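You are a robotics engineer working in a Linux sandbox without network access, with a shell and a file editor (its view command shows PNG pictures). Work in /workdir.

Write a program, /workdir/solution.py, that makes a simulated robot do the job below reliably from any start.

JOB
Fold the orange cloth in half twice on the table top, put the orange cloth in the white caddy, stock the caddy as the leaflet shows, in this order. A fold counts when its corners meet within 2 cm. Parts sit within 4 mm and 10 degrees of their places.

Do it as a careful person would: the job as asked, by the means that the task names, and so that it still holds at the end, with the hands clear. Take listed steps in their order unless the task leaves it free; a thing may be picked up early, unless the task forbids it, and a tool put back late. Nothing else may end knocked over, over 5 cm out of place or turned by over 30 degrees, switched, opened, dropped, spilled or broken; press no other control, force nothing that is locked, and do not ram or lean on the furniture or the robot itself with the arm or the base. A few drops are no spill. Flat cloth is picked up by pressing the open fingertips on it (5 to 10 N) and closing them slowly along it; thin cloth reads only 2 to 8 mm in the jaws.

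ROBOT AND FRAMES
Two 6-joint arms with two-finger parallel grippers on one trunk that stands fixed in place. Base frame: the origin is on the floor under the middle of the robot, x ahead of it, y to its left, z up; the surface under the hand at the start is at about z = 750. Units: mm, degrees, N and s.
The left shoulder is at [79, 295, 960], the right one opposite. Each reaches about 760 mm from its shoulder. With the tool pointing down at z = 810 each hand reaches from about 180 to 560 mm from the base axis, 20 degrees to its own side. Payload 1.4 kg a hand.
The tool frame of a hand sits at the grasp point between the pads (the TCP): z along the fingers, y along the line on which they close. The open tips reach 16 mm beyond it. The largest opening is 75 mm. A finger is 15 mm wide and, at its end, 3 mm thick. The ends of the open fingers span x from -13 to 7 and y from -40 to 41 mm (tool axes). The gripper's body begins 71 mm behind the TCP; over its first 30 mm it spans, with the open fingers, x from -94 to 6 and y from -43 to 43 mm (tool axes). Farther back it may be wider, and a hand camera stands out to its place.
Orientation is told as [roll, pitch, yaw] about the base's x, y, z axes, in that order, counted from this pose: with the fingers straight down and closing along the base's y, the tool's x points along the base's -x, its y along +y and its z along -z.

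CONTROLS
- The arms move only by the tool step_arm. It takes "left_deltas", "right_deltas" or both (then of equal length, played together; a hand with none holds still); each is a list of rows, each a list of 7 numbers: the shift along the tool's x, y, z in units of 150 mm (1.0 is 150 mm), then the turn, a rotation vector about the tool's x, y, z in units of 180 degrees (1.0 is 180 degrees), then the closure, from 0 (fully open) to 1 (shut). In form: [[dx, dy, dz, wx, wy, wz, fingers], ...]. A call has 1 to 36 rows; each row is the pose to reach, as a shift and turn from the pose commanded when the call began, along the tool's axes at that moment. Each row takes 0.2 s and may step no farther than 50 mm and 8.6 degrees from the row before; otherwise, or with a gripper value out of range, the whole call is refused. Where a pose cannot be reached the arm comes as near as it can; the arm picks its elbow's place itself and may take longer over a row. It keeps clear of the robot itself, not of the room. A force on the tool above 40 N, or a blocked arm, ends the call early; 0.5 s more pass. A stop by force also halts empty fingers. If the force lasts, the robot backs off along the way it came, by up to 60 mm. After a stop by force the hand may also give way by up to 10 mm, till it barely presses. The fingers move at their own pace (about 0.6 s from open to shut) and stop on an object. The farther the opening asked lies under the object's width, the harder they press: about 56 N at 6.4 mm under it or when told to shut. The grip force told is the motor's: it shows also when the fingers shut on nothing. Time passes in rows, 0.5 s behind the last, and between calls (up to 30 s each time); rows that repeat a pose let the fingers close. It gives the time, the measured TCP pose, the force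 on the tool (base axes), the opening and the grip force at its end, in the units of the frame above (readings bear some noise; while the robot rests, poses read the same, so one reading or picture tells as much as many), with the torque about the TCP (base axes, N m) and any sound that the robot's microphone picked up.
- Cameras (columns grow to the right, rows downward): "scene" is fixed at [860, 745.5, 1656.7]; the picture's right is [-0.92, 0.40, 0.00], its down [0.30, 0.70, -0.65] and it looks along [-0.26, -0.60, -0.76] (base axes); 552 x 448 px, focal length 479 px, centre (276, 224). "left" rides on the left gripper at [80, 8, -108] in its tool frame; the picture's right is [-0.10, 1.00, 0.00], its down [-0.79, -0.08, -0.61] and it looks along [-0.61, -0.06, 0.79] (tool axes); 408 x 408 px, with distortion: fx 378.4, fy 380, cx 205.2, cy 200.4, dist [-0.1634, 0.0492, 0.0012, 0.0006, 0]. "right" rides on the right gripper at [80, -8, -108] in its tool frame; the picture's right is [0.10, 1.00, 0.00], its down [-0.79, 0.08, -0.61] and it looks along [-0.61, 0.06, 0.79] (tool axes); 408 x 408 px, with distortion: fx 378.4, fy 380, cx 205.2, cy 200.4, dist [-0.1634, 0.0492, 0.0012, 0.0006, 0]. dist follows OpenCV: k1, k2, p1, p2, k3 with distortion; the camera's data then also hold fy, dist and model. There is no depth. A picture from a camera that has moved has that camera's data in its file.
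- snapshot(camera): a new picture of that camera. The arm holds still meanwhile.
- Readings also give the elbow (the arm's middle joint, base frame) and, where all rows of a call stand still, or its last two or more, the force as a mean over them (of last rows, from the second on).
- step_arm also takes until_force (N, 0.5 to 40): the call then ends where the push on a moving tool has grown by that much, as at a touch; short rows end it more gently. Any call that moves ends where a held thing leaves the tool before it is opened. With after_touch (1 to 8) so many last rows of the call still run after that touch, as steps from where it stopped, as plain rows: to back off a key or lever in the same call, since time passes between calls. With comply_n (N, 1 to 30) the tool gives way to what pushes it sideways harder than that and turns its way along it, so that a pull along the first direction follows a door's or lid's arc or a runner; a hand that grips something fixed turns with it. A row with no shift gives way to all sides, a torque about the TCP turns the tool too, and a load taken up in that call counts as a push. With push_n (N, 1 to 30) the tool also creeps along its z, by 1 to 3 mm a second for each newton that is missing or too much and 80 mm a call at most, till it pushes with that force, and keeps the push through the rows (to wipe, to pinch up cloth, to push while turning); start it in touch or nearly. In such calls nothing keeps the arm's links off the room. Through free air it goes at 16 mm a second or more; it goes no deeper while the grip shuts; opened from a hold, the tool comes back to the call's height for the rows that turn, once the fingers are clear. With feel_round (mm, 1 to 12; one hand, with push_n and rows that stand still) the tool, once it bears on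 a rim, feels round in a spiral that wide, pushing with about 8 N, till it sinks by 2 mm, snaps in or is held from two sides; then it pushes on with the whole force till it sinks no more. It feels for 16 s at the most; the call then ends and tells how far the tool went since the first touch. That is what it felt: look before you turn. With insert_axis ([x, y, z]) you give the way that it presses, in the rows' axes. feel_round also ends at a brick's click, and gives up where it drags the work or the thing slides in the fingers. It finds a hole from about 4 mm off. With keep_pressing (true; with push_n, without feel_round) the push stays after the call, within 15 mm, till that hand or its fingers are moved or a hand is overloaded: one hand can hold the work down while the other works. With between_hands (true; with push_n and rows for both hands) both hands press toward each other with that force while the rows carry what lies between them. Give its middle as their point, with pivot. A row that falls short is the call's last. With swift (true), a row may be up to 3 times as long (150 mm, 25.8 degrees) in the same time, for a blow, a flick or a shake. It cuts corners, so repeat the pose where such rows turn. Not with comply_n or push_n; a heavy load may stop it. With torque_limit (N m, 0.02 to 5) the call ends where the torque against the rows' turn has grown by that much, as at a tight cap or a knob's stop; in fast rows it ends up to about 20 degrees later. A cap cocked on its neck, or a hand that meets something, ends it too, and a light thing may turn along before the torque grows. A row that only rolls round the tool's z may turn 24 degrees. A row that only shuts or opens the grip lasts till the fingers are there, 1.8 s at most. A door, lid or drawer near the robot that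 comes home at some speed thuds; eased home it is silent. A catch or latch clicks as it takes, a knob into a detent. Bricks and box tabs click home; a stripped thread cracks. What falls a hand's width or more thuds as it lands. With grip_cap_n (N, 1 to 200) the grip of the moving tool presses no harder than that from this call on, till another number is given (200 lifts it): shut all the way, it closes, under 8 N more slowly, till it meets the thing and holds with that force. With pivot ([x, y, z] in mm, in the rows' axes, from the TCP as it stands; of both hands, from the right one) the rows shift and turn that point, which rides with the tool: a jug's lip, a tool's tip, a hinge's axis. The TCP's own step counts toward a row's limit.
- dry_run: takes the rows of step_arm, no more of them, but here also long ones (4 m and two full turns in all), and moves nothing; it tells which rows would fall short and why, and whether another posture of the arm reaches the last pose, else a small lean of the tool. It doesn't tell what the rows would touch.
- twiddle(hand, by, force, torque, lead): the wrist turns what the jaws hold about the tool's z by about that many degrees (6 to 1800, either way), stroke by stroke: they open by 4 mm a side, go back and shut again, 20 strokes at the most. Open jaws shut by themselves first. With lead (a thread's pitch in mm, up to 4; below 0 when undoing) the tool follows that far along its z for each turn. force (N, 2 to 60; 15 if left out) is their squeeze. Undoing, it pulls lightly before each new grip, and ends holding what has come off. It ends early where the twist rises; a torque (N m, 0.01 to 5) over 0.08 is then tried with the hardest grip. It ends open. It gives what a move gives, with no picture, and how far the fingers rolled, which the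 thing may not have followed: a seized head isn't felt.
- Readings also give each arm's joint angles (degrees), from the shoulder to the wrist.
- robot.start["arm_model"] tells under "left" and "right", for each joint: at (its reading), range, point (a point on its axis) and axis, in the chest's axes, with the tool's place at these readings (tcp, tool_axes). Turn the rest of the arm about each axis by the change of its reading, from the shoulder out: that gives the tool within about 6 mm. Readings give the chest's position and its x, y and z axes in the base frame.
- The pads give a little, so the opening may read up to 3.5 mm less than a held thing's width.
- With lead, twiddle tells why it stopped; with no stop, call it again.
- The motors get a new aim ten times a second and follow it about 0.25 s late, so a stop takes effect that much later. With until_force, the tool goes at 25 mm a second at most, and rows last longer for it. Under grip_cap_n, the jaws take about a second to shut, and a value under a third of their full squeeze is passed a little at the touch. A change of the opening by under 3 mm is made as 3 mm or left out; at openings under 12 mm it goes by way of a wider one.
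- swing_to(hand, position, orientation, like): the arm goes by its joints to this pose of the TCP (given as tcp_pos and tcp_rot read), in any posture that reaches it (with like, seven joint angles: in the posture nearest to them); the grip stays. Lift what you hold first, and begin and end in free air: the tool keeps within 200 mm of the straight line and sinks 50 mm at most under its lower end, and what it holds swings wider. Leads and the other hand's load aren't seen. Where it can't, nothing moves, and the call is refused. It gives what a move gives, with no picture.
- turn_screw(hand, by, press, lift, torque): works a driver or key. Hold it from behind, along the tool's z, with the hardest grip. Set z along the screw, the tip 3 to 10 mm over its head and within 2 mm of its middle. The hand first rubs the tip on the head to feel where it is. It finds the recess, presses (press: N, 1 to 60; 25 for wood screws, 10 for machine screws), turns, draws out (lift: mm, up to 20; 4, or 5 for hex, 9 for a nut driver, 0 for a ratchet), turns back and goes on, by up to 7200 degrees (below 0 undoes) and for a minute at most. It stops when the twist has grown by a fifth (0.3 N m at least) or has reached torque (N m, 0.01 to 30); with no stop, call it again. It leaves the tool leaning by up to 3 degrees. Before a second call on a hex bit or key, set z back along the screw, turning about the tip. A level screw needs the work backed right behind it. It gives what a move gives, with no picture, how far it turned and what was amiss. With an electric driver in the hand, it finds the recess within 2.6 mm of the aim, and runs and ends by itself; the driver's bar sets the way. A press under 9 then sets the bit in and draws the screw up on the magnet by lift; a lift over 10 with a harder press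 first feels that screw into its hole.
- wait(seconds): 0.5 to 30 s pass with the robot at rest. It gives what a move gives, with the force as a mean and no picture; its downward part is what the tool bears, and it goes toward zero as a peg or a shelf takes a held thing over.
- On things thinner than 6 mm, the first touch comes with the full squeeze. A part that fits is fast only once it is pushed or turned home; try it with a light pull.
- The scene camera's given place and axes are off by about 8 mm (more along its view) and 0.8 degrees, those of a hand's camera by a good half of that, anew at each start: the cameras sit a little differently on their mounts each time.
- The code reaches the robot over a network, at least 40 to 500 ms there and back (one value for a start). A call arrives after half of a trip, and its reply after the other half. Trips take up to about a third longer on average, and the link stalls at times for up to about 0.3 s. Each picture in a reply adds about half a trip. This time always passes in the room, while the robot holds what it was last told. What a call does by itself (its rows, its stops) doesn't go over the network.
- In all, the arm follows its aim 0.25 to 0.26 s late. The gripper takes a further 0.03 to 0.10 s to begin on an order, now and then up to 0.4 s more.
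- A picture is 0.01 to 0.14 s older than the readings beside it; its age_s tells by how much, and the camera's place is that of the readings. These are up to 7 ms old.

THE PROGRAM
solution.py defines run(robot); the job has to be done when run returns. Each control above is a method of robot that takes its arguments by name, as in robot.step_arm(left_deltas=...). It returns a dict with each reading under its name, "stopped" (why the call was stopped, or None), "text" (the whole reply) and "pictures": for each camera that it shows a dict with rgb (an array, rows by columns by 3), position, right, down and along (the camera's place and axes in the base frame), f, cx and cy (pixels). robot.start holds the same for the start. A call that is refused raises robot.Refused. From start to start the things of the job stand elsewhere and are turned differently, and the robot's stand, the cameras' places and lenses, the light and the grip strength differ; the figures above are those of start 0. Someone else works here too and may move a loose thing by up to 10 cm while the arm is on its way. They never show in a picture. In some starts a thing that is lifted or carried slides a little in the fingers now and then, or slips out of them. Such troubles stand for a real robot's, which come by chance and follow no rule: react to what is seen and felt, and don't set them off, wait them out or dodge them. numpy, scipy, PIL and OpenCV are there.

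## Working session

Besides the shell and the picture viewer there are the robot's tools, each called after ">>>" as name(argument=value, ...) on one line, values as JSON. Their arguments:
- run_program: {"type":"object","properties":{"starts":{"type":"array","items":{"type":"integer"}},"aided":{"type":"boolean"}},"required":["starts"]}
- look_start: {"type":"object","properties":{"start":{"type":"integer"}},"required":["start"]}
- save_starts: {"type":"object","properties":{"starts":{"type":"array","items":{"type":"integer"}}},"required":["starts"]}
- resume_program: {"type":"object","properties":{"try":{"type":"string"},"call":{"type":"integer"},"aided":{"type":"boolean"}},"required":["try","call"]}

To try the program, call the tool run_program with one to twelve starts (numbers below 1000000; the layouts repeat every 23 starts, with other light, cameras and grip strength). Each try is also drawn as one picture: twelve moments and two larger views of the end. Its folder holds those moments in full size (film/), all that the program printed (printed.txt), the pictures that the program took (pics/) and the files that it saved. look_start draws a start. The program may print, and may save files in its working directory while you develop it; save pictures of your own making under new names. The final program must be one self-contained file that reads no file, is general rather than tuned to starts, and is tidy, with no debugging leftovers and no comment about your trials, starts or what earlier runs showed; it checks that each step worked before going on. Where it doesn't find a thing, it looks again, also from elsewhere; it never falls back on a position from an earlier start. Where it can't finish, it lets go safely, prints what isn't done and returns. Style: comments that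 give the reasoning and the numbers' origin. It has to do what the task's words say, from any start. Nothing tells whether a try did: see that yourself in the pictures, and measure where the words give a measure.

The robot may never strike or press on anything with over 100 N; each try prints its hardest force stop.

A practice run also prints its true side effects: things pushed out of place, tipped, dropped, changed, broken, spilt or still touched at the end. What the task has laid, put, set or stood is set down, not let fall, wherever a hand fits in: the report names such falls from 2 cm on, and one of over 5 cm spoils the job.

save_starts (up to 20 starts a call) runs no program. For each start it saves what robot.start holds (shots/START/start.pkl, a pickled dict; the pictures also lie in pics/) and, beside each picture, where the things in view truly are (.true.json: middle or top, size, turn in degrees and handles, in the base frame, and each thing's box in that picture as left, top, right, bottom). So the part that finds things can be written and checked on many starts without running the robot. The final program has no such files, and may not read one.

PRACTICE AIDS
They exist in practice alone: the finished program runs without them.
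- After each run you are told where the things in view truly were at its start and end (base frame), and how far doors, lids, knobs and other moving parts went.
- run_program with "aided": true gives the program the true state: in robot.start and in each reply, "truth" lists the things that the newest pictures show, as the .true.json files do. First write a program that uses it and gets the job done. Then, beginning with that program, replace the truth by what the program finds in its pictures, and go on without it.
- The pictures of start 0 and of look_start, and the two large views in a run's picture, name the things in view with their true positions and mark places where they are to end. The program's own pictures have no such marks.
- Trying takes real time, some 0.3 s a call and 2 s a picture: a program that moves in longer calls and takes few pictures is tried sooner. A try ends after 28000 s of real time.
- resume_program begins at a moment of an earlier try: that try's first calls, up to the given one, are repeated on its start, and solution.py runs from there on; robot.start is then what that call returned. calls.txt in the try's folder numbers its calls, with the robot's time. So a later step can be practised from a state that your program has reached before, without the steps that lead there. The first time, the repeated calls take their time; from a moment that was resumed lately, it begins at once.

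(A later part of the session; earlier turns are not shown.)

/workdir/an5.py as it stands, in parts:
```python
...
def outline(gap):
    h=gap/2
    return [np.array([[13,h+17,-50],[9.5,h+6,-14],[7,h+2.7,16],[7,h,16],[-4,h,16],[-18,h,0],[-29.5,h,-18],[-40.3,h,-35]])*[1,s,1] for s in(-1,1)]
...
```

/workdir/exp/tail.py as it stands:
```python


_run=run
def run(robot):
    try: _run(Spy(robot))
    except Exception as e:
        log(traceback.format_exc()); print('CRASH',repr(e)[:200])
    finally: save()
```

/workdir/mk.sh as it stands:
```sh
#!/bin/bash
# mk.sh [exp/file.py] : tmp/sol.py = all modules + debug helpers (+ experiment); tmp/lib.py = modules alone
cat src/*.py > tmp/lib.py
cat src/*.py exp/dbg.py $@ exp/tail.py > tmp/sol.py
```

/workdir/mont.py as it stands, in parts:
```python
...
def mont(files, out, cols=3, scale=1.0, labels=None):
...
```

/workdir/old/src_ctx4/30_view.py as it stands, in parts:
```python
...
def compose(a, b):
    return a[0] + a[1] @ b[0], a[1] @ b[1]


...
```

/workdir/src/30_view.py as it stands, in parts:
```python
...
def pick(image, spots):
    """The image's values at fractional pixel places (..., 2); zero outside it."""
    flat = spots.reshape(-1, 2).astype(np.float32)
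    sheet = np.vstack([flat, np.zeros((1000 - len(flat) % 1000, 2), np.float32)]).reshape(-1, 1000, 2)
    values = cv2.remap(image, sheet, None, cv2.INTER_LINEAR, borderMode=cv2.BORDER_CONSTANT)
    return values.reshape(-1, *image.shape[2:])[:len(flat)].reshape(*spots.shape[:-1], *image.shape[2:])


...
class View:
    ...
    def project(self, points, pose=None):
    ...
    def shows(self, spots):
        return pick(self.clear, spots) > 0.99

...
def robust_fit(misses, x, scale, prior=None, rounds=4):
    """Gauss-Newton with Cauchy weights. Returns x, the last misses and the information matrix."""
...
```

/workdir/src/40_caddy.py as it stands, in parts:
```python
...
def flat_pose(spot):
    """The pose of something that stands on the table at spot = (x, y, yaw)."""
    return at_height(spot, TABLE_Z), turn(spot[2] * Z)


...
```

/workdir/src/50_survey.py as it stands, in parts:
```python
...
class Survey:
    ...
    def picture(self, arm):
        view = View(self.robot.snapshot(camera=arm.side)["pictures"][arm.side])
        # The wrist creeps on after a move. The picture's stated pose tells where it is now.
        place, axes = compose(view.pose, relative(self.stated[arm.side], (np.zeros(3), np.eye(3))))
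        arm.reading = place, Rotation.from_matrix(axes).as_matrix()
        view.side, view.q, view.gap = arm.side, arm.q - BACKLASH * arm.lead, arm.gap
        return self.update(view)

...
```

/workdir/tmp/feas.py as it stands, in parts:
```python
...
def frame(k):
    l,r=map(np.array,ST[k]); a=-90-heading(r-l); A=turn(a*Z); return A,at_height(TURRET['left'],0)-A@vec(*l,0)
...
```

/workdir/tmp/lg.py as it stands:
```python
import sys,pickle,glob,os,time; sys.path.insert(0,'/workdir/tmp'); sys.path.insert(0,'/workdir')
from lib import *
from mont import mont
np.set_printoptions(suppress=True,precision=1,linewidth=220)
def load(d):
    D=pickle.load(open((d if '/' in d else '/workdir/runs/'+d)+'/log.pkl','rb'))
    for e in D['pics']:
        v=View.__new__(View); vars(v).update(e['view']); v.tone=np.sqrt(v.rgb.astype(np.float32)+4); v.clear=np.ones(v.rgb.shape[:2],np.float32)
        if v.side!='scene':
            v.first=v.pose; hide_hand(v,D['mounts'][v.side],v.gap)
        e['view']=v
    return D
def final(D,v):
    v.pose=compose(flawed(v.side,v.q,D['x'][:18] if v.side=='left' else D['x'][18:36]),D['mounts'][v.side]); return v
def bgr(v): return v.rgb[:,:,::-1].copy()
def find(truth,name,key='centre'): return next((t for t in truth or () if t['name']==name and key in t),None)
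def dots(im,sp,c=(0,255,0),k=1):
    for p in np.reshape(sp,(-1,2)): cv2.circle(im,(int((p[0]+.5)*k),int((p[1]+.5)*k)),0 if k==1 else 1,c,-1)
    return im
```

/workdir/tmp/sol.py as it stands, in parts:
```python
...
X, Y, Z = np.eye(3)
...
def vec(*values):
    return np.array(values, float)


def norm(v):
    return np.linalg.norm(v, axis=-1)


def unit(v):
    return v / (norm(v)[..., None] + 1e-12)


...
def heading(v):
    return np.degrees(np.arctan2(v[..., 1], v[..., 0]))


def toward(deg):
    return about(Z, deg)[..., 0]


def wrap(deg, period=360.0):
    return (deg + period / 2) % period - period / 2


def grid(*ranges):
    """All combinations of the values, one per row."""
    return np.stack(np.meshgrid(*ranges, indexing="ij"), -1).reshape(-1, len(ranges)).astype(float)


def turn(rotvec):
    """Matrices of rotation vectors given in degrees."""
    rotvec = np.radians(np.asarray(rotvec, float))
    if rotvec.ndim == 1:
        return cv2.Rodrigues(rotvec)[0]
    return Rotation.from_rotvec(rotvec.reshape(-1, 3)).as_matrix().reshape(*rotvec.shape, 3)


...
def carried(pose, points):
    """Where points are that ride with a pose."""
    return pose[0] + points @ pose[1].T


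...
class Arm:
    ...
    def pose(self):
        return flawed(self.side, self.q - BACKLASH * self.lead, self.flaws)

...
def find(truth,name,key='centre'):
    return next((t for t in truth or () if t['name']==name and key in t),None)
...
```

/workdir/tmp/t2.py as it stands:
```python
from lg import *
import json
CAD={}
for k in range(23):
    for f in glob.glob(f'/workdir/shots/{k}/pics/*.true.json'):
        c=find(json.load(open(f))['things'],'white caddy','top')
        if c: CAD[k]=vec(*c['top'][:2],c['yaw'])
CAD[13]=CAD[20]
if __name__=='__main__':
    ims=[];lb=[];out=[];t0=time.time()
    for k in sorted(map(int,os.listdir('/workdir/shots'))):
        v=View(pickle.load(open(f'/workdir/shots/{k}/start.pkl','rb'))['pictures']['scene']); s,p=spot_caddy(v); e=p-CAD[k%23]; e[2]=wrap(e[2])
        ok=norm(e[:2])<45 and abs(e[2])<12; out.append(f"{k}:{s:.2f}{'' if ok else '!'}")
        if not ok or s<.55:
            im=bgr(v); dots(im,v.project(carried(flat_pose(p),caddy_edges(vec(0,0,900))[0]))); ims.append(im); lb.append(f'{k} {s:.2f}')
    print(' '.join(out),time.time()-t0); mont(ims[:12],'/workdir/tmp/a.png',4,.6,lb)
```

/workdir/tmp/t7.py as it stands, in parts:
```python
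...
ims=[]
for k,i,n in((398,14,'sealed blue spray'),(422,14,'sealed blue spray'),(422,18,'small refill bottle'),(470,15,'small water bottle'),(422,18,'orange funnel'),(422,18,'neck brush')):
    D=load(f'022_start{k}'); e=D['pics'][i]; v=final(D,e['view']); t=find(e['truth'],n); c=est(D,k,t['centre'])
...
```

View /workdir/tmp/a.png

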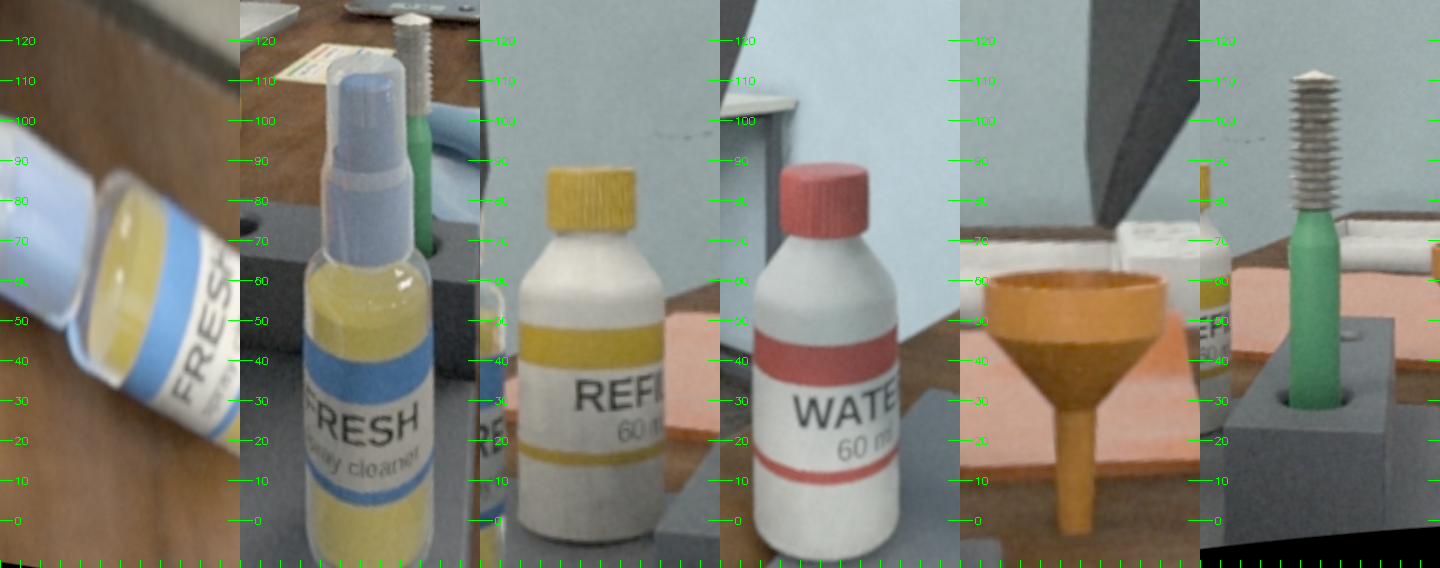

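```bash
cd /workdir && cat > src/60_parts.py <<'E'


# ------------------------------------------------------------------ seeing the parts

# Hue, its spread and the least saturation of the parts' colours. White is simply what is light.
HUES = {"yellow": (47, 12, 0.45), "red": (358, 10, 0.45), "blue": (216, 16, 0.25), "green": (143, 24, 0.3),
        "amber": (26, 8, 0.78)}
COLOURS = [*HUES, "white"]


def bottle(colour):
    return [(0, 15.5, "white"), (2.5, 18, "white"), (18, 18, colour), (21, 18, "white"), (41.5, 18, colour),
            (51.5, 18, "white"), (58, 18, "white"), (73, 10, None), (74, 11, colour), (89, 11, colour)]


# The parts in the leaflet's order, which is also that of the holes. All are round. Their outlines
# were measured in their pictures: (height, radius, colour from there up).
OUTLINES = {
    "spray": [(1, 14, "yellow"), (16, 14, None), (16, 15.6, "blue"), (19, 15.6, "white"), (41, 15.6, "blue"),
              (52, 15.6, None), (52, 14, "yellow"), (62, 14, None), (70, 11, "blue"), (88, 11, None),
              (92, 7, "blue"), (112, 7, None), (116, 7, None)],
    "refill bottle": bottle("yellow"),
    "water bottle": bottle("red"),
    "funnel": [(0, 4, "amber"), (31.5, 5, "amber"), (51, 23, "amber"), (62, 23, "amber")],
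    "brush": [(0, 6.2, None), (34, 6.2, "green"), (70, 6.2, "green"), (78, 4.5, None), (79, 6.5, None),
              (113, 6.5, None)]}


def likeness(view):
    """How well each pixel fits each colour, from 0 to 1."""
    if not hasattr(view, "likeness"):
        hue, saturation, value = cv2.split(cv2.cvtColor(cv2.GaussianBlur(view.tone ** 2, (0, 0), 0.7), cv2.COLOR_RGB2HSV))
        maps = [np.exp(-(wrap(hue - middle) / spread) ** 4) * np.clip((saturation - least) / 0.12 + 0.5, 0, 1)
                for middle, spread, least in HUES.values()]
        white = np.clip((0.33 - saturation) / 0.12, 0, 1) * np.clip(value / 100 - 0.2, 0, 1)
        view.likeness = [one * np.clip(value / 15 - 1, 0, 1) for one in (*maps, white)]
    return dict(zip(COLOURS, view.likeness))


def along(axis):
    """Axes whose z is `axis`."""
    side = unit(np.cross(axis, np.where(abs(axis[..., 2:]) > 0.9, X, Z)))
    return np.stack([side, np.cross(axis, side), axis], -1)


class Part:
    """A part's shape, and its pose: that of the middle of its foot, with z along its length."""

    def __init__(self, name):
        self.name, self.pose = name, None
        *sizes, self.colours = zip(*OUTLINES[name])
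        self.heights, self.radii = np.array(sizes, float)
        self.length, self.radius = self.heights[-1], self.radii.max()
        self.bands = [(*self.heights[i:i + 2], *self.radii[i:i + 2], colour)
                      for i, colour in enumerate(self.colours[:-1]) if colour]

    @property
    def upright(self):
        return self.pose[1][2, 2] > 0.9

    def radius_at(self, height):
        return np.interp(height, self.heights, self.radii, 0, 0)

    def balls(self, pose=None):
        heights = np.linspace(8, self.length - 8, 9)
        radii = np.max([self.radius_at(heights + step) for step in (-6, 0, 6)], 0)
        return np.c_[carried(pose or self.pose, np.outer(heights, Z)), np.maximum(radii, 10) + 1]

    def hides(self, points, eye):
        """Whether the part stands between the eye and points, all in its own frame."""
        way = points[:, None] + unit(eye - points)[:, None] * np.geomspace(2, 200, 40)[:, None]
        return (norm(way[..., :2]) < self.radius_at(way[..., 2]) - 0.4).any(1)

    def match(self, view, feet, axes):
        """For many feet and directions of the length: the summed evidence of the colours, and its weight."""
        maps, total, weight = likeness(view), 0, 0
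        sight = unit(view.pose[0] - feet - axes * self.length / 2)
        side = np.cross(axes, sight)
        facing, side = norm(side)[:, None], unit(side)
        front = np.cross(side, axes)
        for low, high, r_low, r_high, colour in self.bands:
            share = (np.arange(int((high - low) / 12) + 1) + 0.5) / (int((high - low) / 12) + 1)
            heights, radii = low + share * (high - low), r_low + share * (r_high - r_low)
            # Three probes across the band, and one on either side of it where its colour is not to be.
            for forward_, sideways, beyond, sign in ((1, 0, 0, 1), (0.7, 0.7, 0, 1), (0.7, -0.7, 0, 1),
                                                     (0, 1, 4, -0.7), (0, -1, 4, -0.7))[:3 if colour == "white" else 5]:
                out = (forward_ * front + sideways * side)[:, None] * (radii + beyond)[:, None]
                spots = view.project(feet[:, None] + axes[:, None] * heights[:, None] + out)
                counts = view.shows(spots) * facing * min(high - low, 10) * (0.3 if colour == "white" else 1)
                total += sign * (counts * pick(maps[colour], spots)).sum(1)
                weight += max(sign, 0) * counts.sum(1)
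        return total, weight

    def edges(self, eye):
        """Points where the part's colours end as seen from `eye` in its frame, the unit vectors that
        lead out of the colour there, and the colours' numbers."""
        points, outward, colours = [], [], []
        azimuth, ring = heading(eye), toward(np.arange(0, 360, 15))
        for low, high, r_low, r_high, colour in self.bands:
            slope = (r_high - r_low) / (high - low)
            heights = np.linspace(low, high, int((high - low) / 4) + 2)[:-1] + min(2, (high - low) / 2)
            radii = r_low + slope * (heights - low)
            cosine = (r_low + slope * (eye[2] - low)) / norm(eye[:2])    # where the sight grazes the band
            for out in toward(azimuth + np.degrees(np.arccos(cosine)) * vec(1, -1)) if abs(cosine) < 1 else ():
                points.append(np.outer(radii, out) + np.outer(heights, Z))
                outward.append(np.tile(unit(out - slope * Z), (len(heights), 1)))
            for height, radius, way in ((low, r_low, -1), (high, r_high, 1)):
                p = radius * ring + height * Z
                sight = unit(eye - p)
                front = (sight * (ring - slope * Z)).sum(1) > 0
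                end = height in self.heights[[0, -1]]
                # An end face has the band's colour, so its rim shows where just one of the two is seen.
                seen = front != (way * sight[:, 2] > 0) if end else front & (
                    [c for a, b, *_, c in self.bands if (b, a)[way > 0] == height] != [colour])
                normal = unit(np.cross(np.cross(Z, ring), sight))
                inside = np.where(front[:, None], -way * (Z + slope * ring), -ring)
                points.append(p[seen])
                outward.append((-np.sign((normal * inside).sum(1))[:, None] * normal)[seen])
            colours += [COLOURS.index(colour)] * (sum(map(len, points)) - len(colours))
        points, outward, colours = np.vstack(points), np.vstack(outward), np.array(colours)
        seen = ~self.hides(points, eye)
        return points[seen], outward[seen], colours[seen]

    def fit(self, view, pose, spread, others=()):
        """Fits the pose to the edges in a picture. `spread` is how far it may be off, in its own axes:
        three shifts and two turns. Returns the pose and the share of its edges that were found."""
        maps = [cv2.GaussianBlur(one, (0, 0), 1.3) for one in likeness(view).values()]
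        image = np.dstack([cv2.GaussianBlur(view.tone, (0, 0), 0.8), *maps])

        def moved(x):
            return compose(pose, (x[:3], turn(np.r_[x[3:], 0])))

        def strength(slope):
            fading = -slope[np.arange(len(colours)), :, 3 + colours]
            return norm(slope[..., :3]) / 0.5 * np.clip(fading / 0.08, 0, 1)

        x = np.zeros(5)
        for reach in (7, 5, 3, 2, 2):
            here = moved(x)
            points, outward, colours = self.edges((view.pose[0] - here[0]) @ here[1])
            seen = np.ones(len(points), bool)
            for other in others:
                seen &= ~other.hides(*[(p - other.pose[0]) @ other.pose[1] for p in (carried(here, points), view.pose[0])])
            spots = view.project(carried(here, points))
            seen &= view.shows(spots)
            if seen.sum() < 12:
                return pose, 0.0
            points, colours, spots = points[seen], colours[seen], spots[seen]
            steps = unit(view.project(carried(here, points + 0.1 * outward[seen])) - spots)
            found, weight = view.edges(image, spots, steps, reach, strength)
            x, miss, _ = robust_fit(lambda x: ((view.project(carried(moved(x), points)) - found) * steps).sum(1) * weight,
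                                    x, reach / 4, (np.zeros(5), np.array(spread, float)), 3)
        return moved(x), ((weight > 0.4) & (abs(miss) < 1)).mean()

    def search(self, views, places, lying):
        """The best fitting pose, standing or lying, over `places` on the table, and its score."""
        middle = max((band for band in self.bands if band[4] != "white"),
                     key=lambda band: min(band[1] - band[0], 10) * band[2] - band[0] / 100)
        height, colour = np.mean(middle[:2]), middle[4]
        # Lying, the foot and the widest place touch the table.
        rise = np.arctan2(self.radius - self.radii[:4].max(), self.heights[self.radii.argmax()]) * (self.name == "funnel")
        axes = toward(np.arange(0, 360, 10)) * np.cos(rise) + np.sin(rise) * Z if lying else Z[None]
        level = 3 + height * axes[0, 2] + lying * self.radius_at(self.heights[0] + 3)
        anchors = places + level * Z
        evidence = 0
        for view in views:
            spots = view.project(anchors + self.radius_at(height) * (0 if lying else 1) * unit((view.pose[0] - anchors) * vec(1, 1, 0)))
            evidence += pick(cv2.dilate(likeness(view)[colour], np.ones((9, 9))), spots) * view.shows(spots)
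        anchors = anchors[np.argsort(-evidence)[:150 if lying else 1500]]
        feet = (anchors[:, None] - height * axes).reshape(-1, 3)
        axes = np.tile(axes, (len(anchors), 1))
        total, weight = np.sum([self.match(view, feet, axes) for view in views], 0)
        score = total / (weight + 0.15 * weight.max() + 1e-6)
        best = score.argmax()
        return (feet[best], along(axes[best])), score[best]
E
python - <<'E'
s=open('/workdir/src/30_view.py').read()
s=s.replace('''    values = cv2.remap(image, sheet, None, cv2.INTER_LINEAR, borderMode=cv2.BORDER_CONSTANT)
''','''    values = cv2.remap(image, sheet, None, cv2.INTER_LINEAR, borderMode=cv2.BORDER_CONSTANT)
''')
open('/workdir/src/30_view.py','w').write(s)
E
./mk.sh; cat > tmp/pp.py <<'E'
from t2 import *
TN=dict(zip(OUTLINES,('sealed blue spray','small refill bottle','small water bottle','orange funnel','neck brush')))
def est(D,k,p):
    return carried(flat_pose(D['x'][-3:]),(vec(*p)-flat_pose(CAD[k%23])[0])@flat_pose(CAD[k%23])[1])
def runs(pat):
    for d in sorted(glob.glob(f'/workdir/runs/{pat}')):
        D=load(d); k=int(d.split('start')[1])
        if D['frame'] is None: continue
        D['T']={}
        for e in D['pics']:
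            if e['view'].side!='scene': final(D,e['view'])
            for n,m in TN.items():
                t=find(e['truth'],m)
                if t: D['T'][n]=t
        yield k,D
def mid(p,pose): return carried(pose,p.length/2*Z)
def draw(im,v,p,pose,c=(0,255,0),k=1): return dots(im,v.project(carried(pose,p.edges((v.pose[0]-pose[0])@pose[1])[0])),c,k)
E
cat > tmp/t8.py <<'E'
from pp import *
for k,D in runs('02[23]_*'):
    V=[e['view'] for e in D['pics'] if e['tag']=='run' and e['view'].side=='right'][:3]; out=[]; t0=time.time()
    places=carried(D['frame'],grid(np.arange(250,760,4),np.arange(-10,300,4),(0,)))
    for n in OUTLINES:
        p=Part(n); r=[p.search(V,places,l) for l in(0,1)]; t=D['T'][n]; l=int(t['tilt']>30)
        e=(mid(p,r[l][0])-est(D,k,t['centre']))@D['frame'][1]
        out.append(f"{n[:3]}{'L' if l else ' '} {r[l][1]:.2f}/{r[1-l][1]:.2f} {e[0]:3.0f},{e[1]:3.0f}")
    print(k,' | '.join(out),round(time.time()-t0,1))
E
python tmp/t8.py
```

```text
230 spr  0.52/0.37  -6, -5 | ref  0.58/0.32  -5, -3 | wat  0.52/0.30  -3, -2 | fun  0.29/0.25 -16,  7 | bru  0.75/0.27  -1, -2 0.7
254 spr  0.42/0.18  -3, -5 | ref  0.63/0.35   1, -2 | wat  0.61/0.28   6,  2 | fun  0.31/0.25 -40, 17 | bru  0.82/0.33   2, -2 0.7
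302 spr  0.43/0.36  -3, -0 | ref  0.62/0.40  -2,  2 | wat  0.63/0.33  -1,  1 | fun  0.35/0.32 -19, 11 | bru  0.76/0.28   2,  0 0.7
326 spr  0.43/0.18  -5,  0 | refL 0.32/0.27  -0,  8 | wat  0.47/0.32   1,  2 | fun  0.35/0.25 -37, 14 | bru  0.70/0.29   0,  1 0.7
398 sprL 0.57/0.13   6, -8 | ref  0.70/0.38  -2, -8 | wat  0.54/0.27   0, -7 | fun  0.27/0.30  -6, -3 | bru  0.75/0.26   0, -7 0.7
422 spr  0.45/0.18  -3, -5 | ref  0.59/0.35  -3, -1 | wat  0.39/0.29  -4, -7 | fun  0.48/0.38   4, -4 | bru  0.74/0.30   2, -3 0.7
446 sprL 0.47/0.34   4,  1 | ref  0.57/0.36  -2, -2 | wat  0.59/0.38  -1, -0 | fun  0.27/0.25 -28, 25 | bru  0.67/0.29  -0, -1 0.7
470 sprL 0.48/0.27   4, -3 | refL 0.59/0.31   2,  4 | wat  0.48/0.39   1, -3 | fun  0.43/0.36 -35, 24 | bru  0.74/0.31   4, -4 0.7
494 sprL 0.57/0.21   2,  3 | ref  0.71/0.37  -4, -1 | wat  0.57/0.37  -4, -3 | fun  0.42/0.33  -3, -5 | bru  0.78/0.26  -1, -0 0.7
```

```bash
cd /workdir && cat > tmp/t9.py <<'E'
from pp import *
import matplotlib; matplotlib.use('Agg'); import matplotlib.pyplot as plt
fig,ax=plt.subplots(3,6,figsize=(15,7.5)); ax=ax.ravel(); i=0
for k,D in runs('02[23]_*'):
    P={'f':[],'c':[],'w':[]}; t=D['T']['funnel']; c=est(D,k,t['centre'])
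    for e in D['pics']:
        v=e['view']
        if v.side=='scene' or e['tag']!='run': continue
        hsv=cv2.cvtColor(cv2.GaussianBlur(v.tone**2,(0,0),.7),cv2.COLOR_RGB2HSV)
        for key,pts in(('f',c+grid(range(-12,13,3),range(-12,13,3),(29,))),('c',carried(D['frame'],grid(range(200,350,12),range(70,220,12),(5,)))),('w',carried(D['frame'],np.r_[grid(range(640,690,8),range(5,30,6),(0,)),grid(range(140,210,8),range(310,350,8),(0,))]))):
            sp=v.project(pts); P[key].append(pick(hsv,sp)[v.shows(sp)])
    for key,col in(('w','k'),('c','r'),('f','b')):
        p=np.vstack(P[key]); ax[i].plot(p[:,0],p[:,1],col+',' if 0 else col+'.',ms=1); ax[i+1].plot(p[:,2],p[:,1],col+'.',ms=1)
    ax[i].set(xlim=(0,45),ylim=(.3,1),title=k); ax[i+1].set(xlim=(0,260),ylim=(.3,1)); i+=2
    if i>=18: break
plt.tight_layout(); plt.savefig('/workdir/tmp/a.png',dpi=80)
E
python tmp/t9.py 2>&1 | tail -2
```

```text
    ^^^^^^^^^^^^^^^^^
ModuleNotFoundError: No module named 'matplotlib'
```

View /workdir/tmp/a.png

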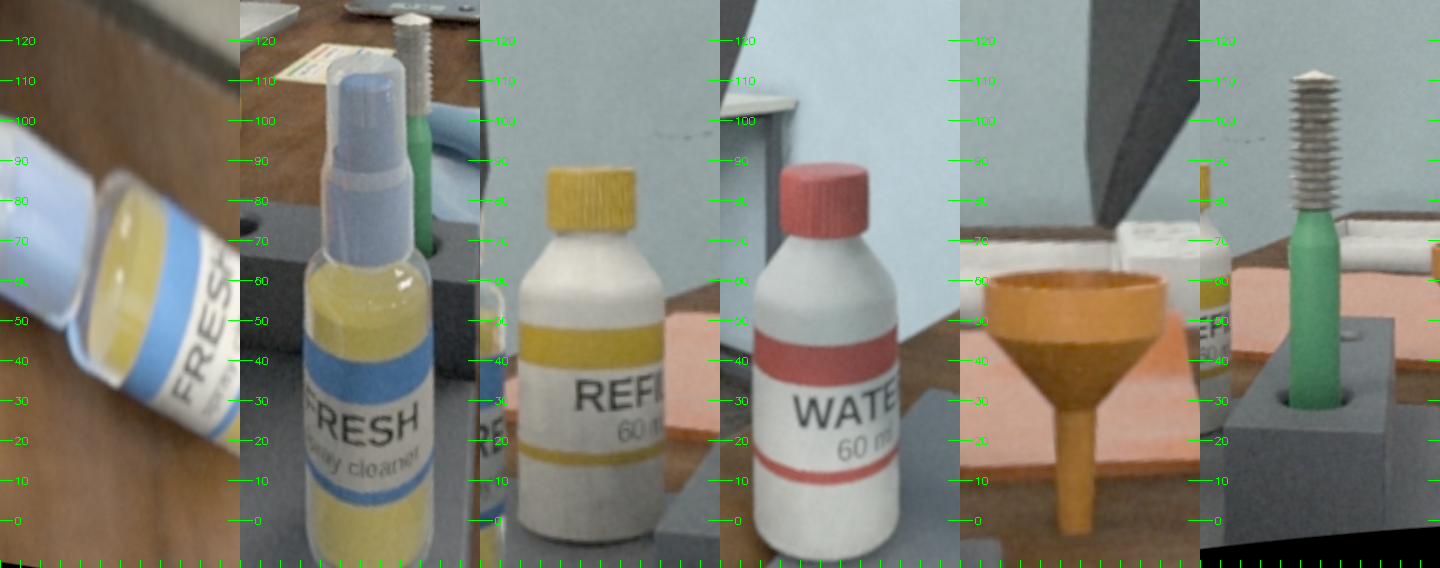

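```bash
cd /workdir && cat > tmp/t9.py <<'E'
from pp import *
for k,D in runs('02[23]_*'):
    P={'f':[],'c':[],'w':[]}; t=D['T']['funnel']; c=est(D,k,t['centre'])
    for e in D['pics']:
        v=e['view']
        if v.side!='right' or e['tag']!='run': continue
        hsv=cv2.cvtColor(cv2.GaussianBlur(v.tone**2,(0,0),.7),cv2.COLOR_RGB2HSV)
        for key,pts in(('f',c+grid(range(-12,13,3),range(-12,13,3),(29,))),('c',carried(D['frame'],grid(range(200,350,12),range(70,220,12),(5,)))),('w',carried(D['frame'],np.r_[grid(range(640,690,8),range(5,30,6),(0,)),grid(range(140,210,8),range(310,350,8),(0,))]))):
            sp=v.project(pts); s=v.shows(sp)&(unit(v.pose[0]-c)[2]>.7); P[key].append(pick(hsv,sp)[s])
    print(k,*[key+' '+' '.join('%.0f-%.0f'%tuple(np.percentile(np.vstack(P[key])[:,j]*m,(15,85))) for j,m in((0,1),(1,100),(2,1)))+' |' for key in 'fcw'])
E
python tmp/t9.py
```

```text
230 f 21-24 67-87 83-119 | c 18-19 62-68 145-179 | w 25-227 2-59 29-66 |
254 f 21-24 69-85 82-121 | c 18-19 63-69 155-166 | w 24-230 4-65 25-35 |
302 f 20-24 70-85 96-158 | c 18-20 62-68 166-192 | w 26-214 4-61 32-73 |
326 f 20-23 74-88 93-167 | c 18-19 63-68 180-203 | w 15-312 2-4 86-95 |
398 f 21-23 74-89 103-152 | c 18-19 60-69 183-197 | w 25-27 58-70 50-85 |
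422 f 22-24 69-86 81-137 | c 19-20 67-72 167-206 | w 26-290 2-62 28-44 |
446 f 20-24 66-81 93-172 | c 18-19 59-65 178-214 | w 25-218 16-52 45-58 |
470 f 21-26 71-87 99-182 | c 19-21 60-70 190-201 | w 26-35 9-60 31-67 |
494 f 22-24 68-84 106-159 | c 18-19 63-67 174-189 | w 25-213 5-67 36-81 |
```

```bash
cd /workdir && python - <<'E'
s=open('src/60_parts.py').read()
a=s.index('# Hue, its spread'); b=s.index('def bottle')
s=s[:a]+'''# The parts' colours by the range of their hue, their least saturation and their least chroma (of 255).
# The funnel's amber lies just between the cloth (hue 19) and the wood (hue 26, but dull and dark).
HUES = {"yellow": (35, 60, 0.45, 20), "red": (348, 369, 0.45, 20), "blue": (200, 233, 0.25, 12),
        "green": (120, 168, 0.3, 10), "amber": (20.3, 32, 0.66, 48)}
COLOURS = [*HUES, "white"]


'''+s[b:]
a=s.index('def likeness'); b=s.index('def along')
s=s[:a]+'''def ramp(value, middle, width):
    return np.clip((value - middle) / width + 0.5, 0, 1)


def likeness(view):
    """How well each pixel fits each colour, from 0 to 1."""
    if not hasattr(view, "likeness"):
        hue, saturation, value = cv2.split(cv2.cvtColor(cv2.GaussianBlur(view.tone ** 2, (0, 0), 0.7), cv2.COLOR_RGB2HSV))
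        view.likeness = {name: ramp(-abs(wrap(hue - (low + high) / 2)), (low - high) / 2, (high - low) / 5)
                         * ramp(saturation, least, 0.12) * ramp(saturation * value, chroma, chroma / 2)
                         for name, (low, high, least, chroma) in HUES.items()}
        view.likeness["white"] = ramp(-saturation, -0.27, 0.12) * ramp(value, 70, 100)
    return view.likeness


'''+s[b:]
a=s.index('    def match'); b=s.index('    def edges')
s=s[:a]+'''    def match(self, view, feet, axes):
        """For many feet and directions of the length: the summed evidence of the colours, and its weight."""
        sight = unit(view.pose[0] - feet - axes * self.length / 2)
        side = np.cross(axes, sight)
        sideways, endways = norm(side), np.maximum((axes * sight).sum(1), 0)
        side = unit(side)
        frames = np.stack([np.cross(side, axes), side, axes], 1)    # x faces the camera
        # Probes on each colour, and beside it where that colour is not to be.
        probes = []
        for low, high, r_low, r_high, colour in self.bands:
            n = int((high - low) / 12) + 1
            for share in (np.arange(n) + 0.5) / n:
                height, radius = low + share * (high - low), r_low + share * (r_high - r_low)
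                size = sideways * min(high - low, 10) * (0.3 if colour == "white" else 1)
                probes.append((radius * toward(vec(-45, 0, 45)) + height * Z, colour, size, 1))
                if colour != "white" and radius > self.radii[-1] - 3:
                    probes.append(((radius + 4) * toward(vec(-90, 90)) + height * Z, colour, size, -0.7))
        if self.colours[-1]:
            radius, top = self.radii[-1], self.length * Z
            probes.append((0.7 * radius * toward(np.arange(0, 360, 60)) + top, self.colours[-1], endways * radius, 1))
            probes.append(((radius + 4) * toward(np.arange(80, 281, 40)) + top, self.colours[-1], endways * radius, -0.7))
        total, weight = 0, 0
        for points, colour, size, sign in probes:
            spots = view.project(feet[:, None] + points @ frames)
            counts = view.shows(spots) * size[:, None]
            total += sign * (counts * pick(likeness(view)[colour], spots)).sum(1)
            weight += max(sign, 0) * counts.sum(1)
        return total, weight

'''+s[b:]
open('src/60_parts.py','w').write(s)
E
./mk.sh; python tmp/t8.py
```

```text
230 spr  0.52/0.40  -6, -5 | ref  0.63/0.31  -1,  1 | wat  0.70/0.31  -3, -2 | fun  0.63/0.43  -4, -1 | bru  0.75/0.27  -1, -2 0.5
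254 spr  0.42/0.30  -3, -5 | ref  0.71/0.36   1, -2 | wat  0.74/0.30   6,  2 | fun  0.62/0.44  -4, -3 | bru  0.82/0.33   2, -2 0.5
302 spr  0.43/0.40  -3, -0 | ref  0.71/0.39  -2,  2 | wat  0.75/0.36  -1,  1 | fun  0.70/0.49  -3,  3 | bru  0.76/0.28   2,  0 0.5
326 spr  0.43/0.20  -5,  0 | refL 0.34/0.23  -8,171 | wat  0.65/0.34   1,  2 | fun  0.52/0.51  -9, -2 | bru  0.70/0.28   0,  1 0.5
398 sprL 0.57/0.17   6, -8 | ref  0.77/0.38  -2, -8 | wat  0.73/0.31   0, -7 | fun  0.57/0.47 -10, -7 | bru  0.75/0.26   0, -7 0.5
422 spr  0.44/0.30  -3, -5 | ref  0.68/0.35   1, -1 | wat  0.60/0.33   0, -3 | fun  0.76/0.53   4, -0 | bru  0.74/0.30   2, -3 0.5
446 sprL 0.48/0.36   4,  1 | ref  0.65/0.35  -2, -2 | wat  0.64/0.35   3, -0 | fun  0.57/0.45   4, -3 | bru  0.67/0.29  -0, -1 0.5
470 sprL 0.49/0.35   4, -1 | refL 0.73/0.23   6, -4 | wat  0.68/0.41   1,  1 | fun  0.71/0.55   1,  0 | bru  0.74/0.31   4, -4 0.5
494 sprL 0.57/0.24   2,  3 | ref  0.76/0.37  -4, -1 | wat  0.70/0.39  -4, -3 | fun  0.68/0.55  -7, -5 | bru  0.78/0.26  -1, -0 0.6
```

```bash
cd /workdir && sed -i 's/\[:150 if lying else 1500\]/[:500 if lying else 3000]/' src/60_parts.py && ./mk.sh && cat > tmp/t10.py <<'E'
from pp import *
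ims=[];lb=[]
for k,D in runs('02[23]_*'):
    A=[e['view'] for e in D['pics'] if e['tag']=='run' and e['view'].side=='right']; V=A[:3]; out=[]; t0=time.time()
    places=carried(D['frame'],grid(np.arange(250,760,4),np.arange(-10,300,4),(0,))); P={}
    for n in OUTLINES:
        p=P[n]=Part(n); r=[p.search(V,places,l) for l in(0,1)]; t=D['T'][n]; l=int(t['tilt']>30); p.pose=r[l][0]
        sh=[[p.fit(v,r[j][0],(4,4,4,5*j+1,5*j+1))[1] for v in V] for j in(l,1-l)]
        out.append(f"{n[:3]}{'L' if l else ' '} {r[l][1]:.2f}/{r[1-l][1]:.2f} {np.mean(sh[0]):.2f}/{np.mean(sh[1]):.2f}")
    print(k,' | '.join(out),round(time.time()-t0,1))
    if k in(230,326,446,470):
        for v in (V[0],A[3],A[5]):
            im=cv2.resize(bgr(v),None,fx=2,fy=2)
            for n,p in P.items():
                l=not p.upright; pose,s=p.fit(v,p.pose,(5,5,5,5*l+1,5*l+1),[o for o in P.values() if o is not p]); draw(im,v,p,pose,(0,255,0) if s>.5 else (255,0,255),2)
            ims.append(im[:600,60:760]); lb.append(k)
mont(ims,'/workdir/tmp/a.png',4,.5,lb)
E
python tmp/t10.py
```

```text
230 spr  0.52/0.42 0.42/0.05 | ref  0.63/0.31 0.58/0.10 | wat  0.69/0.34 0.64/0.13 | fun  0.63/0.43 0.42/0.10 | bru  0.75/0.27 0.79/0.16 2.7
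254 spr  0.41/0.37 0.40/0.01 | ref  0.71/0.36 0.64/0.15 | wat  0.74/0.30 0.62/0.17 | fun  0.62/0.48 0.51/0.21 | bru  0.82/0.33 0.79/0.25 2.6
302 spr  0.43/0.41 0.40/0.08 | ref  0.71/0.39 0.58/0.10 | wat  0.75/0.36 0.61/0.11 | fun  0.70/0.48 0.61/0.13 | bru  0.76/0.28 0.79/0.28 2.7
326 spr  0.42/0.36 0.41/0.01 | refL 0.45/0.23 0.57/0.10 | wat  0.65/0.34 0.54/0.10 | fun  0.52/0.51 0.45/0.14 | bru  0.70/0.29 0.71/0.20 2.7
398 sprL 0.57/0.17 0.50/0.02 | ref  0.77/0.40 0.62/0.23 | wat  0.73/0.34 0.60/0.13 | fun  0.57/0.59 0.59/0.06 | bru  0.75/0.27 0.73/0.31 2.8
422 spr  0.43/0.38 0.42/0.05 | ref  0.68/0.35 0.61/0.12 | wat  0.60/0.33 0.54/0.10 | fun  0.76/0.54 0.81/0.15 | bru  0.72/0.30 0.76/0.31 2.6
446 sprL 0.48/0.35 0.42/0.03 | ref  0.65/0.35 0.60/0.13 | wat  0.64/0.37 0.63/0.11 | fun  0.57/0.45 0.49/0.23 | bru  0.67/0.29 0.79/0.13 2.5
470 sprL 0.49/0.34 0.49/0.05 | refL 0.78/0.23 0.78/0.15 | wat  0.67/0.41 0.53/0.09 | fun  0.71/0.55 0.45/0.18 | bru  0.71/0.31 0.77/0.22 2.5
494 sprL 0.57/0.24 0.54/0.00 | ref  0.76/0.37 0.65/0.14 | wat  0.70/0.41 0.65/0.10 | fun  0.68/0.56 0.85/0.47 | bru  0.78/0.26 0.75/0.26 2.6
```

View /workdir/tmp/a.png

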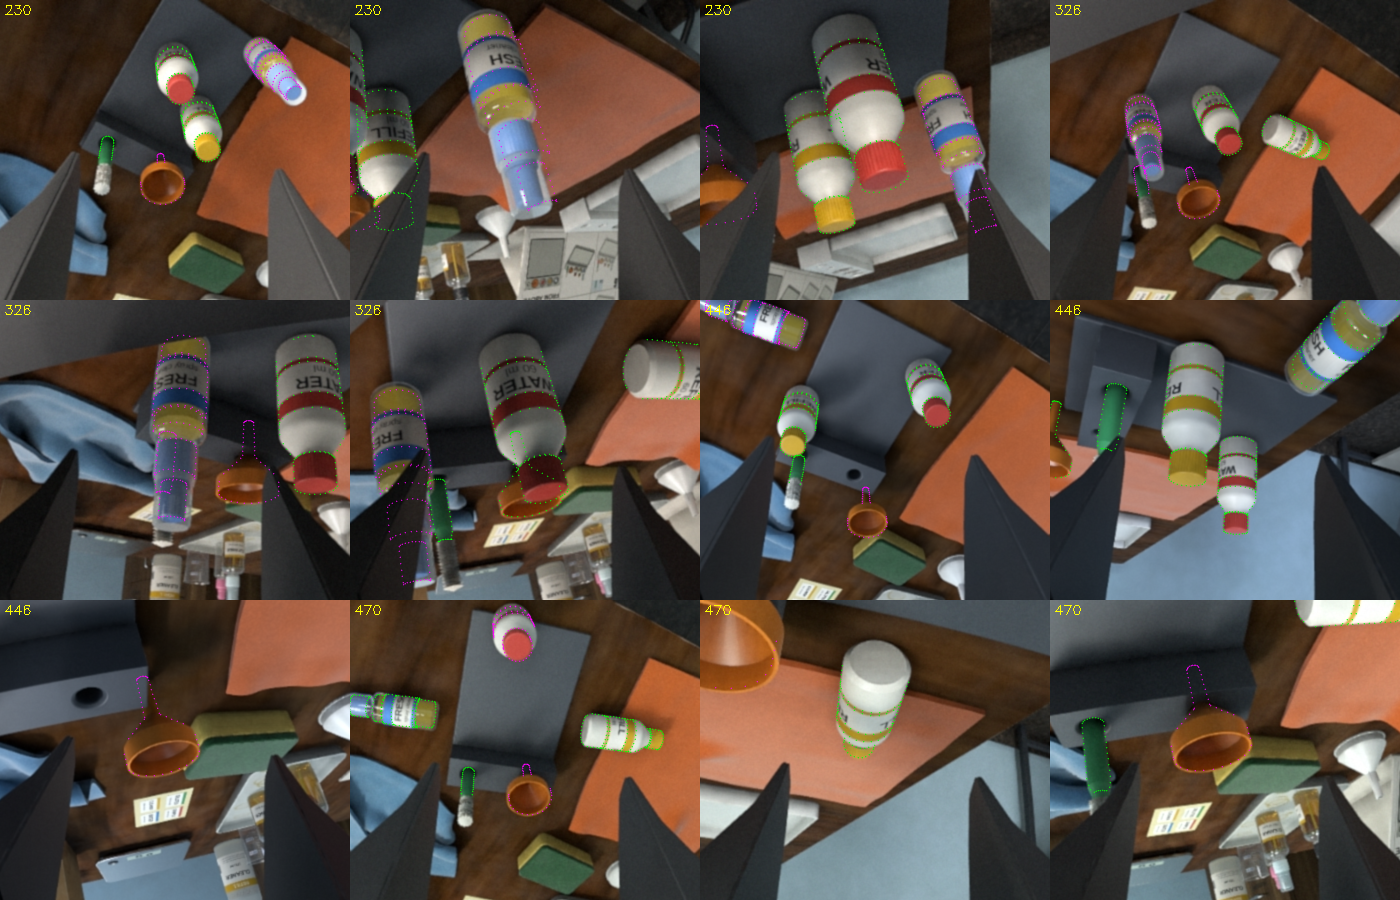

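```bash
cd /workdir && python - <<'E'
s=open('src/60_parts.py').read()
a=s.index('    def fit'); b=s.index('    def search')
s=s[:a]+'''    def outline(self, view, pose, others=()):
        """The edges that a picture can show: points, their spots, the steps out of them, their colours."""
        points, outward, colours = self.edges((view.pose[0] - pose[0]) @ pose[1])
        spots = view.project(carried(pose, points))
        steps = unit(view.project(carried(pose, points + 0.1 * outward)) - spots)
        seen = view.shows(spots)
        for other in others:
            seen &= ~other.hides(*[(p - other.pose[0]) @ other.pose[1] for p in (carried(pose, points), view.pose[0])])
        return points[seen], spots[seen], steps[seen], colours[seen]

    def fit(self, view, pose, spread, others=()):
        """Fits the pose to the edges in a picture. `spread` is how far it may be off, in its own axes:
        three shifts and two turns. Returns the pose and the share of its edges that were found."""
        maps = np.dstack([cv2.GaussianBlur(one, (0, 0), 1.3) for one in likeness(view).values()])
        image, spread = np.dstack([cv2.GaussianBlur(view.tone, (0, 0), 0.8), maps]), vec(*spread)

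        def moved(x):
            return compose(pose, (x[:3], turn(np.r_[x[3:], 0])))

        def strength(slope):
            fading = -slope[np.arange(len(colours)), :, 3 + colours]
            return norm(slope[..., :3]) / 0.4 * np.clip(fading / 0.06, 0, 1)

        # First by the colours alone, over a grid of shifts.
        points, spots, steps, colours = self.outline(view, pose, others)
        if len(points) < 12:
            return pose, 0.0
        shifts = grid(*[np.arange(-int(1.2 * s), int(1.2 * s) + 1) * 2 for s in spread[:3]])
        moves = view.project(carried(pose, points.mean(0) + shifts)) - view.project(carried(pose, points.mean(0)))
        _, first = np.unique(np.round(moves / 2)[np.argsort(norm(shifts / spread[:3]))], axis=0, return_index=True)
        tried = np.argsort(norm(shifts / spread[:3]))[first]
        inside, outside = [pick(maps, spots + side * steps + moves[tried, None])[:, np.arange(len(colours)), colours]
                           for side in (-2.5, 2.5)]
        x = np.r_[shifts[tried[(inside - outside).sum(1).argmax()]], 0, 0]
        for reach in (6, 4, 3, 2, 2):
            points, spots, steps, colours = self.outline(view, moved(x), others)
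            if len(points) < 12:
                return pose, 0.0
            found, weight = view.edges(image, spots, steps, reach, strength)
            x, miss, _ = robust_fit(lambda x: ((view.project(carried(moved(x), points)) - found) * steps).sum(1) * weight,
                                    x, reach / 4, (np.zeros(5), spread / 2), 3)
        self.dbg=(points,steps,miss,weight,colours)
        return moved(x), ((weight > 0.4) & (abs(miss) < 1)).mean()

'''+s[b:]
open('src/60_parts.py','w').write(s)
E
./mk.sh && cat > tmp/t11.py <<'E'
from pp import *
import collections
R=collections.defaultdict(list); E=collections.defaultdict(list)
for k,D in runs('02[23]_*'):
    A=[e['view'] for e in D['pics'] if e['tag']=='run' and e['view'].side=='right']; V=A[:3]
    places=carried(D['frame'],grid(np.arange(250,760,4),np.arange(-10,300,4),(0,))); P={}
    for n in OUTLINES:
        p=P[n]=Part(n); p.pose=p.search(V,places,int(D['T'][n]['tilt']>30))[0]
    for v in A:
        for n,p in P.items():
            d=norm(mid(p,p.pose)-v.pose[0]); sp=v.project(mid(p,p.pose))
            if d>330 or not v.shows(sp): continue
            l=not p.upright; pose,s=p.fit(v,p.pose,(6,6,6,5*l+2,5*l+2),[o for o in P.values() if o is not p]); E[n].append(s)
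            if s<.35: continue
            pts,st,miss,w,col=p.dbg
            for q,m,ww,stp,c in zip(pts,miss,w,st,col):
                if ww<.5: continue
                up=(v.project(carried(pose,q+.1*Z))-v.project(carried(pose,q)))@stp*10; out=(v.project(carried(pose,q+.1*unit(q*vec(1,1,0))))-v.project(carried(pose,q)))@stp*10
                ring=np.isclose(p.heights,q[2]).any()
                if ring and abs(up)>.8: R[n,'h',round(q[2],1),COLOURS[c][0]].append(-m/ww/up)
                if not ring and abs(out)>.8: R[n,'r',float(p.heights[p.heights<=q[2]][-1]),COLOURS[c][0]].append(-m/ww/out)
for n in OUTLINES:
    print(n,np.percentile(E[n],(10,50,90)).round(2).tolist(),' '.join(f"{k[1]}{k[2]:g}{k[3]}:{np.median(x):+.1f}({len(x)})" for k,x in sorted(R.items()) if k[0]==n and len(x)>8))
E
python tmp/t11.py
```

```text
Traceback (most recent call last):
  File "/workdir/tmp/t11.py", line 12, in <module>
    if d>330 or not v.shows(sp): continue
                    ~~~~~~~^^^^
  File "/workdir/tmp/lib.py", line 585, in shows
    return pick(self.clear, spots) > 0.99
           ~~~~^^^^^^^^^^^^^^^^^^^
  File "/workdir/tmp/lib.py", line 542, in pick
    return values.reshape(-1, *image.shape[2:])[:len(flat)].reshape(*spots.shape[:-1], *image.shape[2:])
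           ~~~~~~~~~~~~~~~~~~~~~~~~~~~~~~~~~~~~~~~~~~~~~~~~~~~~~~~~^^^^^^^^^^^^^^^^^^^^^^^^^^^^^^^^^^^^^
TypeError: reshape() takes exactly 1 argument (0 given)
```

```bash
cd /workdir && sed -i 's/\.reshape(\*spots.shape\[:-1\], \*image.shape\[2:\])/.reshape(spots.shape[:-1] + image.shape[2:])/' src/30_view.py && ./mk.sh && python tmp/t11.py
```

```text
spray [0.35, 0.43, 0.48] h1y:-0.0(51) h16b:+1.1(41) h16y:+0.5(50) h19b:+1.2(43) h19w:+0.7(75) h41b:+0.2(121) h41w:+0.2(122) h52b:-0.7(107) h52y:-0.9(39) h62y:-0.1(38) h70b:-0.3(123) h88b:-0.1(68) h92b:-0.5(32) h112b:-0.0(33) r1y:+0.2(45) r16b:+0.2(20) r19w:+0.3(155) r41b:+0.4(64) r52y:+0.3(61) r70b:-0.0(95) r92b:-0.1(101)
refill bottle [0.59, 0.66, 0.77] h0w:-0.6(62) h18w:+0.3(151) h18y:+0.3(148) h21w:+0.2(150) h21y:+0.2(147) h41.5w:-0.0(154) h41.5y:-0.0(153) h51.5w:-0.7(153) h51.5y:-0.7(154) h73w:+0.3(178) h74y:+0.0(176) h89y:-0.3(169) r0w:+1.5(15) r2.5w:+0.0(134) r21w:+0.4(178) r41.5y:+0.4(69) r51.5w:+0.3(59) r58w:+0.2(101) r74y:+0.3(128)
water bottle [0.59, 0.67, 0.74] h0w:-0.5(36) h18r:+0.4(146) h18w:+0.4(146) h21r:+0.3(146) h21w:+0.2(149) h41.5r:-0.0(175) h41.5w:-0.0(175) h51.5r:-0.7(178) h51.5w:-0.7(181) h73w:+0.3(190) h74r:+0.0(194) h89r:-0.4(164) r2.5w:+0.4(122) r21w:+0.5(175) r41.5r:+0.3(75) r51.5w:+0.3(69) r58w:+0.1(97) r74r:+0.2(141)
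funnel [0.24, 0.47, 0.72] h0a:+0.2(14) h62a:-0.0(112) r0a:+0.2(68) r31.5a:+0.1(76) r51a:-0.1(59)
brush [0.52, 0.73, 0.85] h34g:-0.1(138) h78g:+0.2(52) r34g:+0.0(415) r70g:+0.4(85)
```

```bash
cd /workdir && python - <<'E'
s=open('src/60_parts.py').read()
s=s.replace('''[(0, 15.5, "white"), (2.5, 18, "white"), (18, 18, colour), (21, 18, "white"), (41.5, 18, colour),
            (51.5, 18, "white"), (58, 18, "white"), (73, 10, None), (74, 11, colour), (89, 11, colour)]''','''[(0, 16.3, "white"), (2, 18.2, "white"), (18.5, 18.2, colour), (21.4, 18.2, "white"), (41.7, 18.2, colour),
            (51, 18.2, "white"), (58, 18.2, "white"), (73.5, 10, None), (74.2, 11.2, colour), (89, 11.2, colour)]''')
s=s.replace('''[(1, 14, "yellow"), (16, 14, None), (16, 15.6, "blue"), (19, 15.6, "white"), (41, 15.6, "blue"),
              (52, 15.6, None), (52, 14, "yellow"),''','''[(1, 14, "yellow"), (17, 14, None), (17, 15.7, "blue"), (20, 15.7, "white"), (41.2, 15.7, "blue"),
              (51.2, 15.7, None), (51.2, 14, "yellow"),''')
open('src/60_parts.py','w').write(s)
E
./mk.sh && cat > tmp/t12.py <<'E'
from pp import *
for k,D in runs('02[23]_*'):
    A=[e['view'] for e in D['pics'] if e['tag']=='run' and e['view'].side!='scene']; V=A[:3]
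    places=carried(D['frame'],grid(np.arange(250,760,4),np.arange(-10,300,4),(0,))); P={}
    for n in OUTLINES:
        p=P[n]=Part(n); p.pose=p.search(V,places,int(D['T'][n]['tilt']>30))[0]
    out=[]
    for v in A:
        e=[]
        for n,p in P.items():
            if not v.shows(v.project(mid(p,p.pose))) or n in('brush','funnel'): continue
            l=not p.upright; pose,s=p.fit(v,p.pose,(10,10,10,5*l+2,5*l+2),[o for o in P.values() if o is not p])
            if s>.35: e.append((mid(p,pose)-est(D,k,D['T'][n]['centre']))@D['frame'][1])
        if e: out.append(v.side[0]+'%.0f,%.0f,%.0f'%tuple(np.median(e,0)))
    print(k,*out)
E
python tmp/t12.py
```

```text
230 r0,0,-3 r-4,-2,-3 r-3,-3,-1 l3,4,0 l6,-2,-3 l4,1,-2 r1,5,-3 r-1,3,-3 r-3,1,-2 r-5,-4,-1
254 r1,1,-2 r-1,-2,-2 r-1,-3,-2 l2,3,-3 l2,-0,-0 l-0,2,-2 r-2,4,-2 r-2,5,-4
302 r-1,3,-4 r-2,0,-4 r-1,-0,-2 l5,1,-1 l4,7,-2 l3,2,-0 r-3,3,-0 r-3,0,-2 r-6,3,-2 r-5,-0,-1
326 r-0,2,-3 r-2,0,-2 r-3,-3,-2 l1,-3,-3 l5,-4,-2 l3,3,-2 r-5,7,-3 r0,4,-4 r-1,4,-2 r-1,-3,-3
398 r-1,-7,-1 r0,-5,-1 r-2,-10,-2 l3,-4,0 l-0,1,-0 l-1,-1,-0 r-5,-8,-5 r-6,-9,-4 r-5,-9,-2 r-8,-7,-4
422 r-1,-0,-4 r-2,-3,-4 r-1,-5,-3 l8,-1,-2 l4,0,-3 l1,-1,-1 r1,1,-1 r1,1,-2 r-2,-0,-1 r-5,-7,-2
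446 r2,3,-6 r1,-0,-5 r-4,-0,-3 l4,-1,1 l5,0,-1 r-5,-3,-6 r-5,3,-3 r-1,4,-4
470 r3,1,-4 r2,-1,-3 r4,-3,-5 l5,4,-4 l4,0,-4 l1,2,-6 r-0,-2,-2 r-1,-5,-2
494 r-3,-0,-3 r-4,-2,-3 r-3,-5,-1 l5,3,-2 l0,4,-0 r-2,1,-2 r-3,-2,-1 r1,-1,-0 r-1,-1,-2
```

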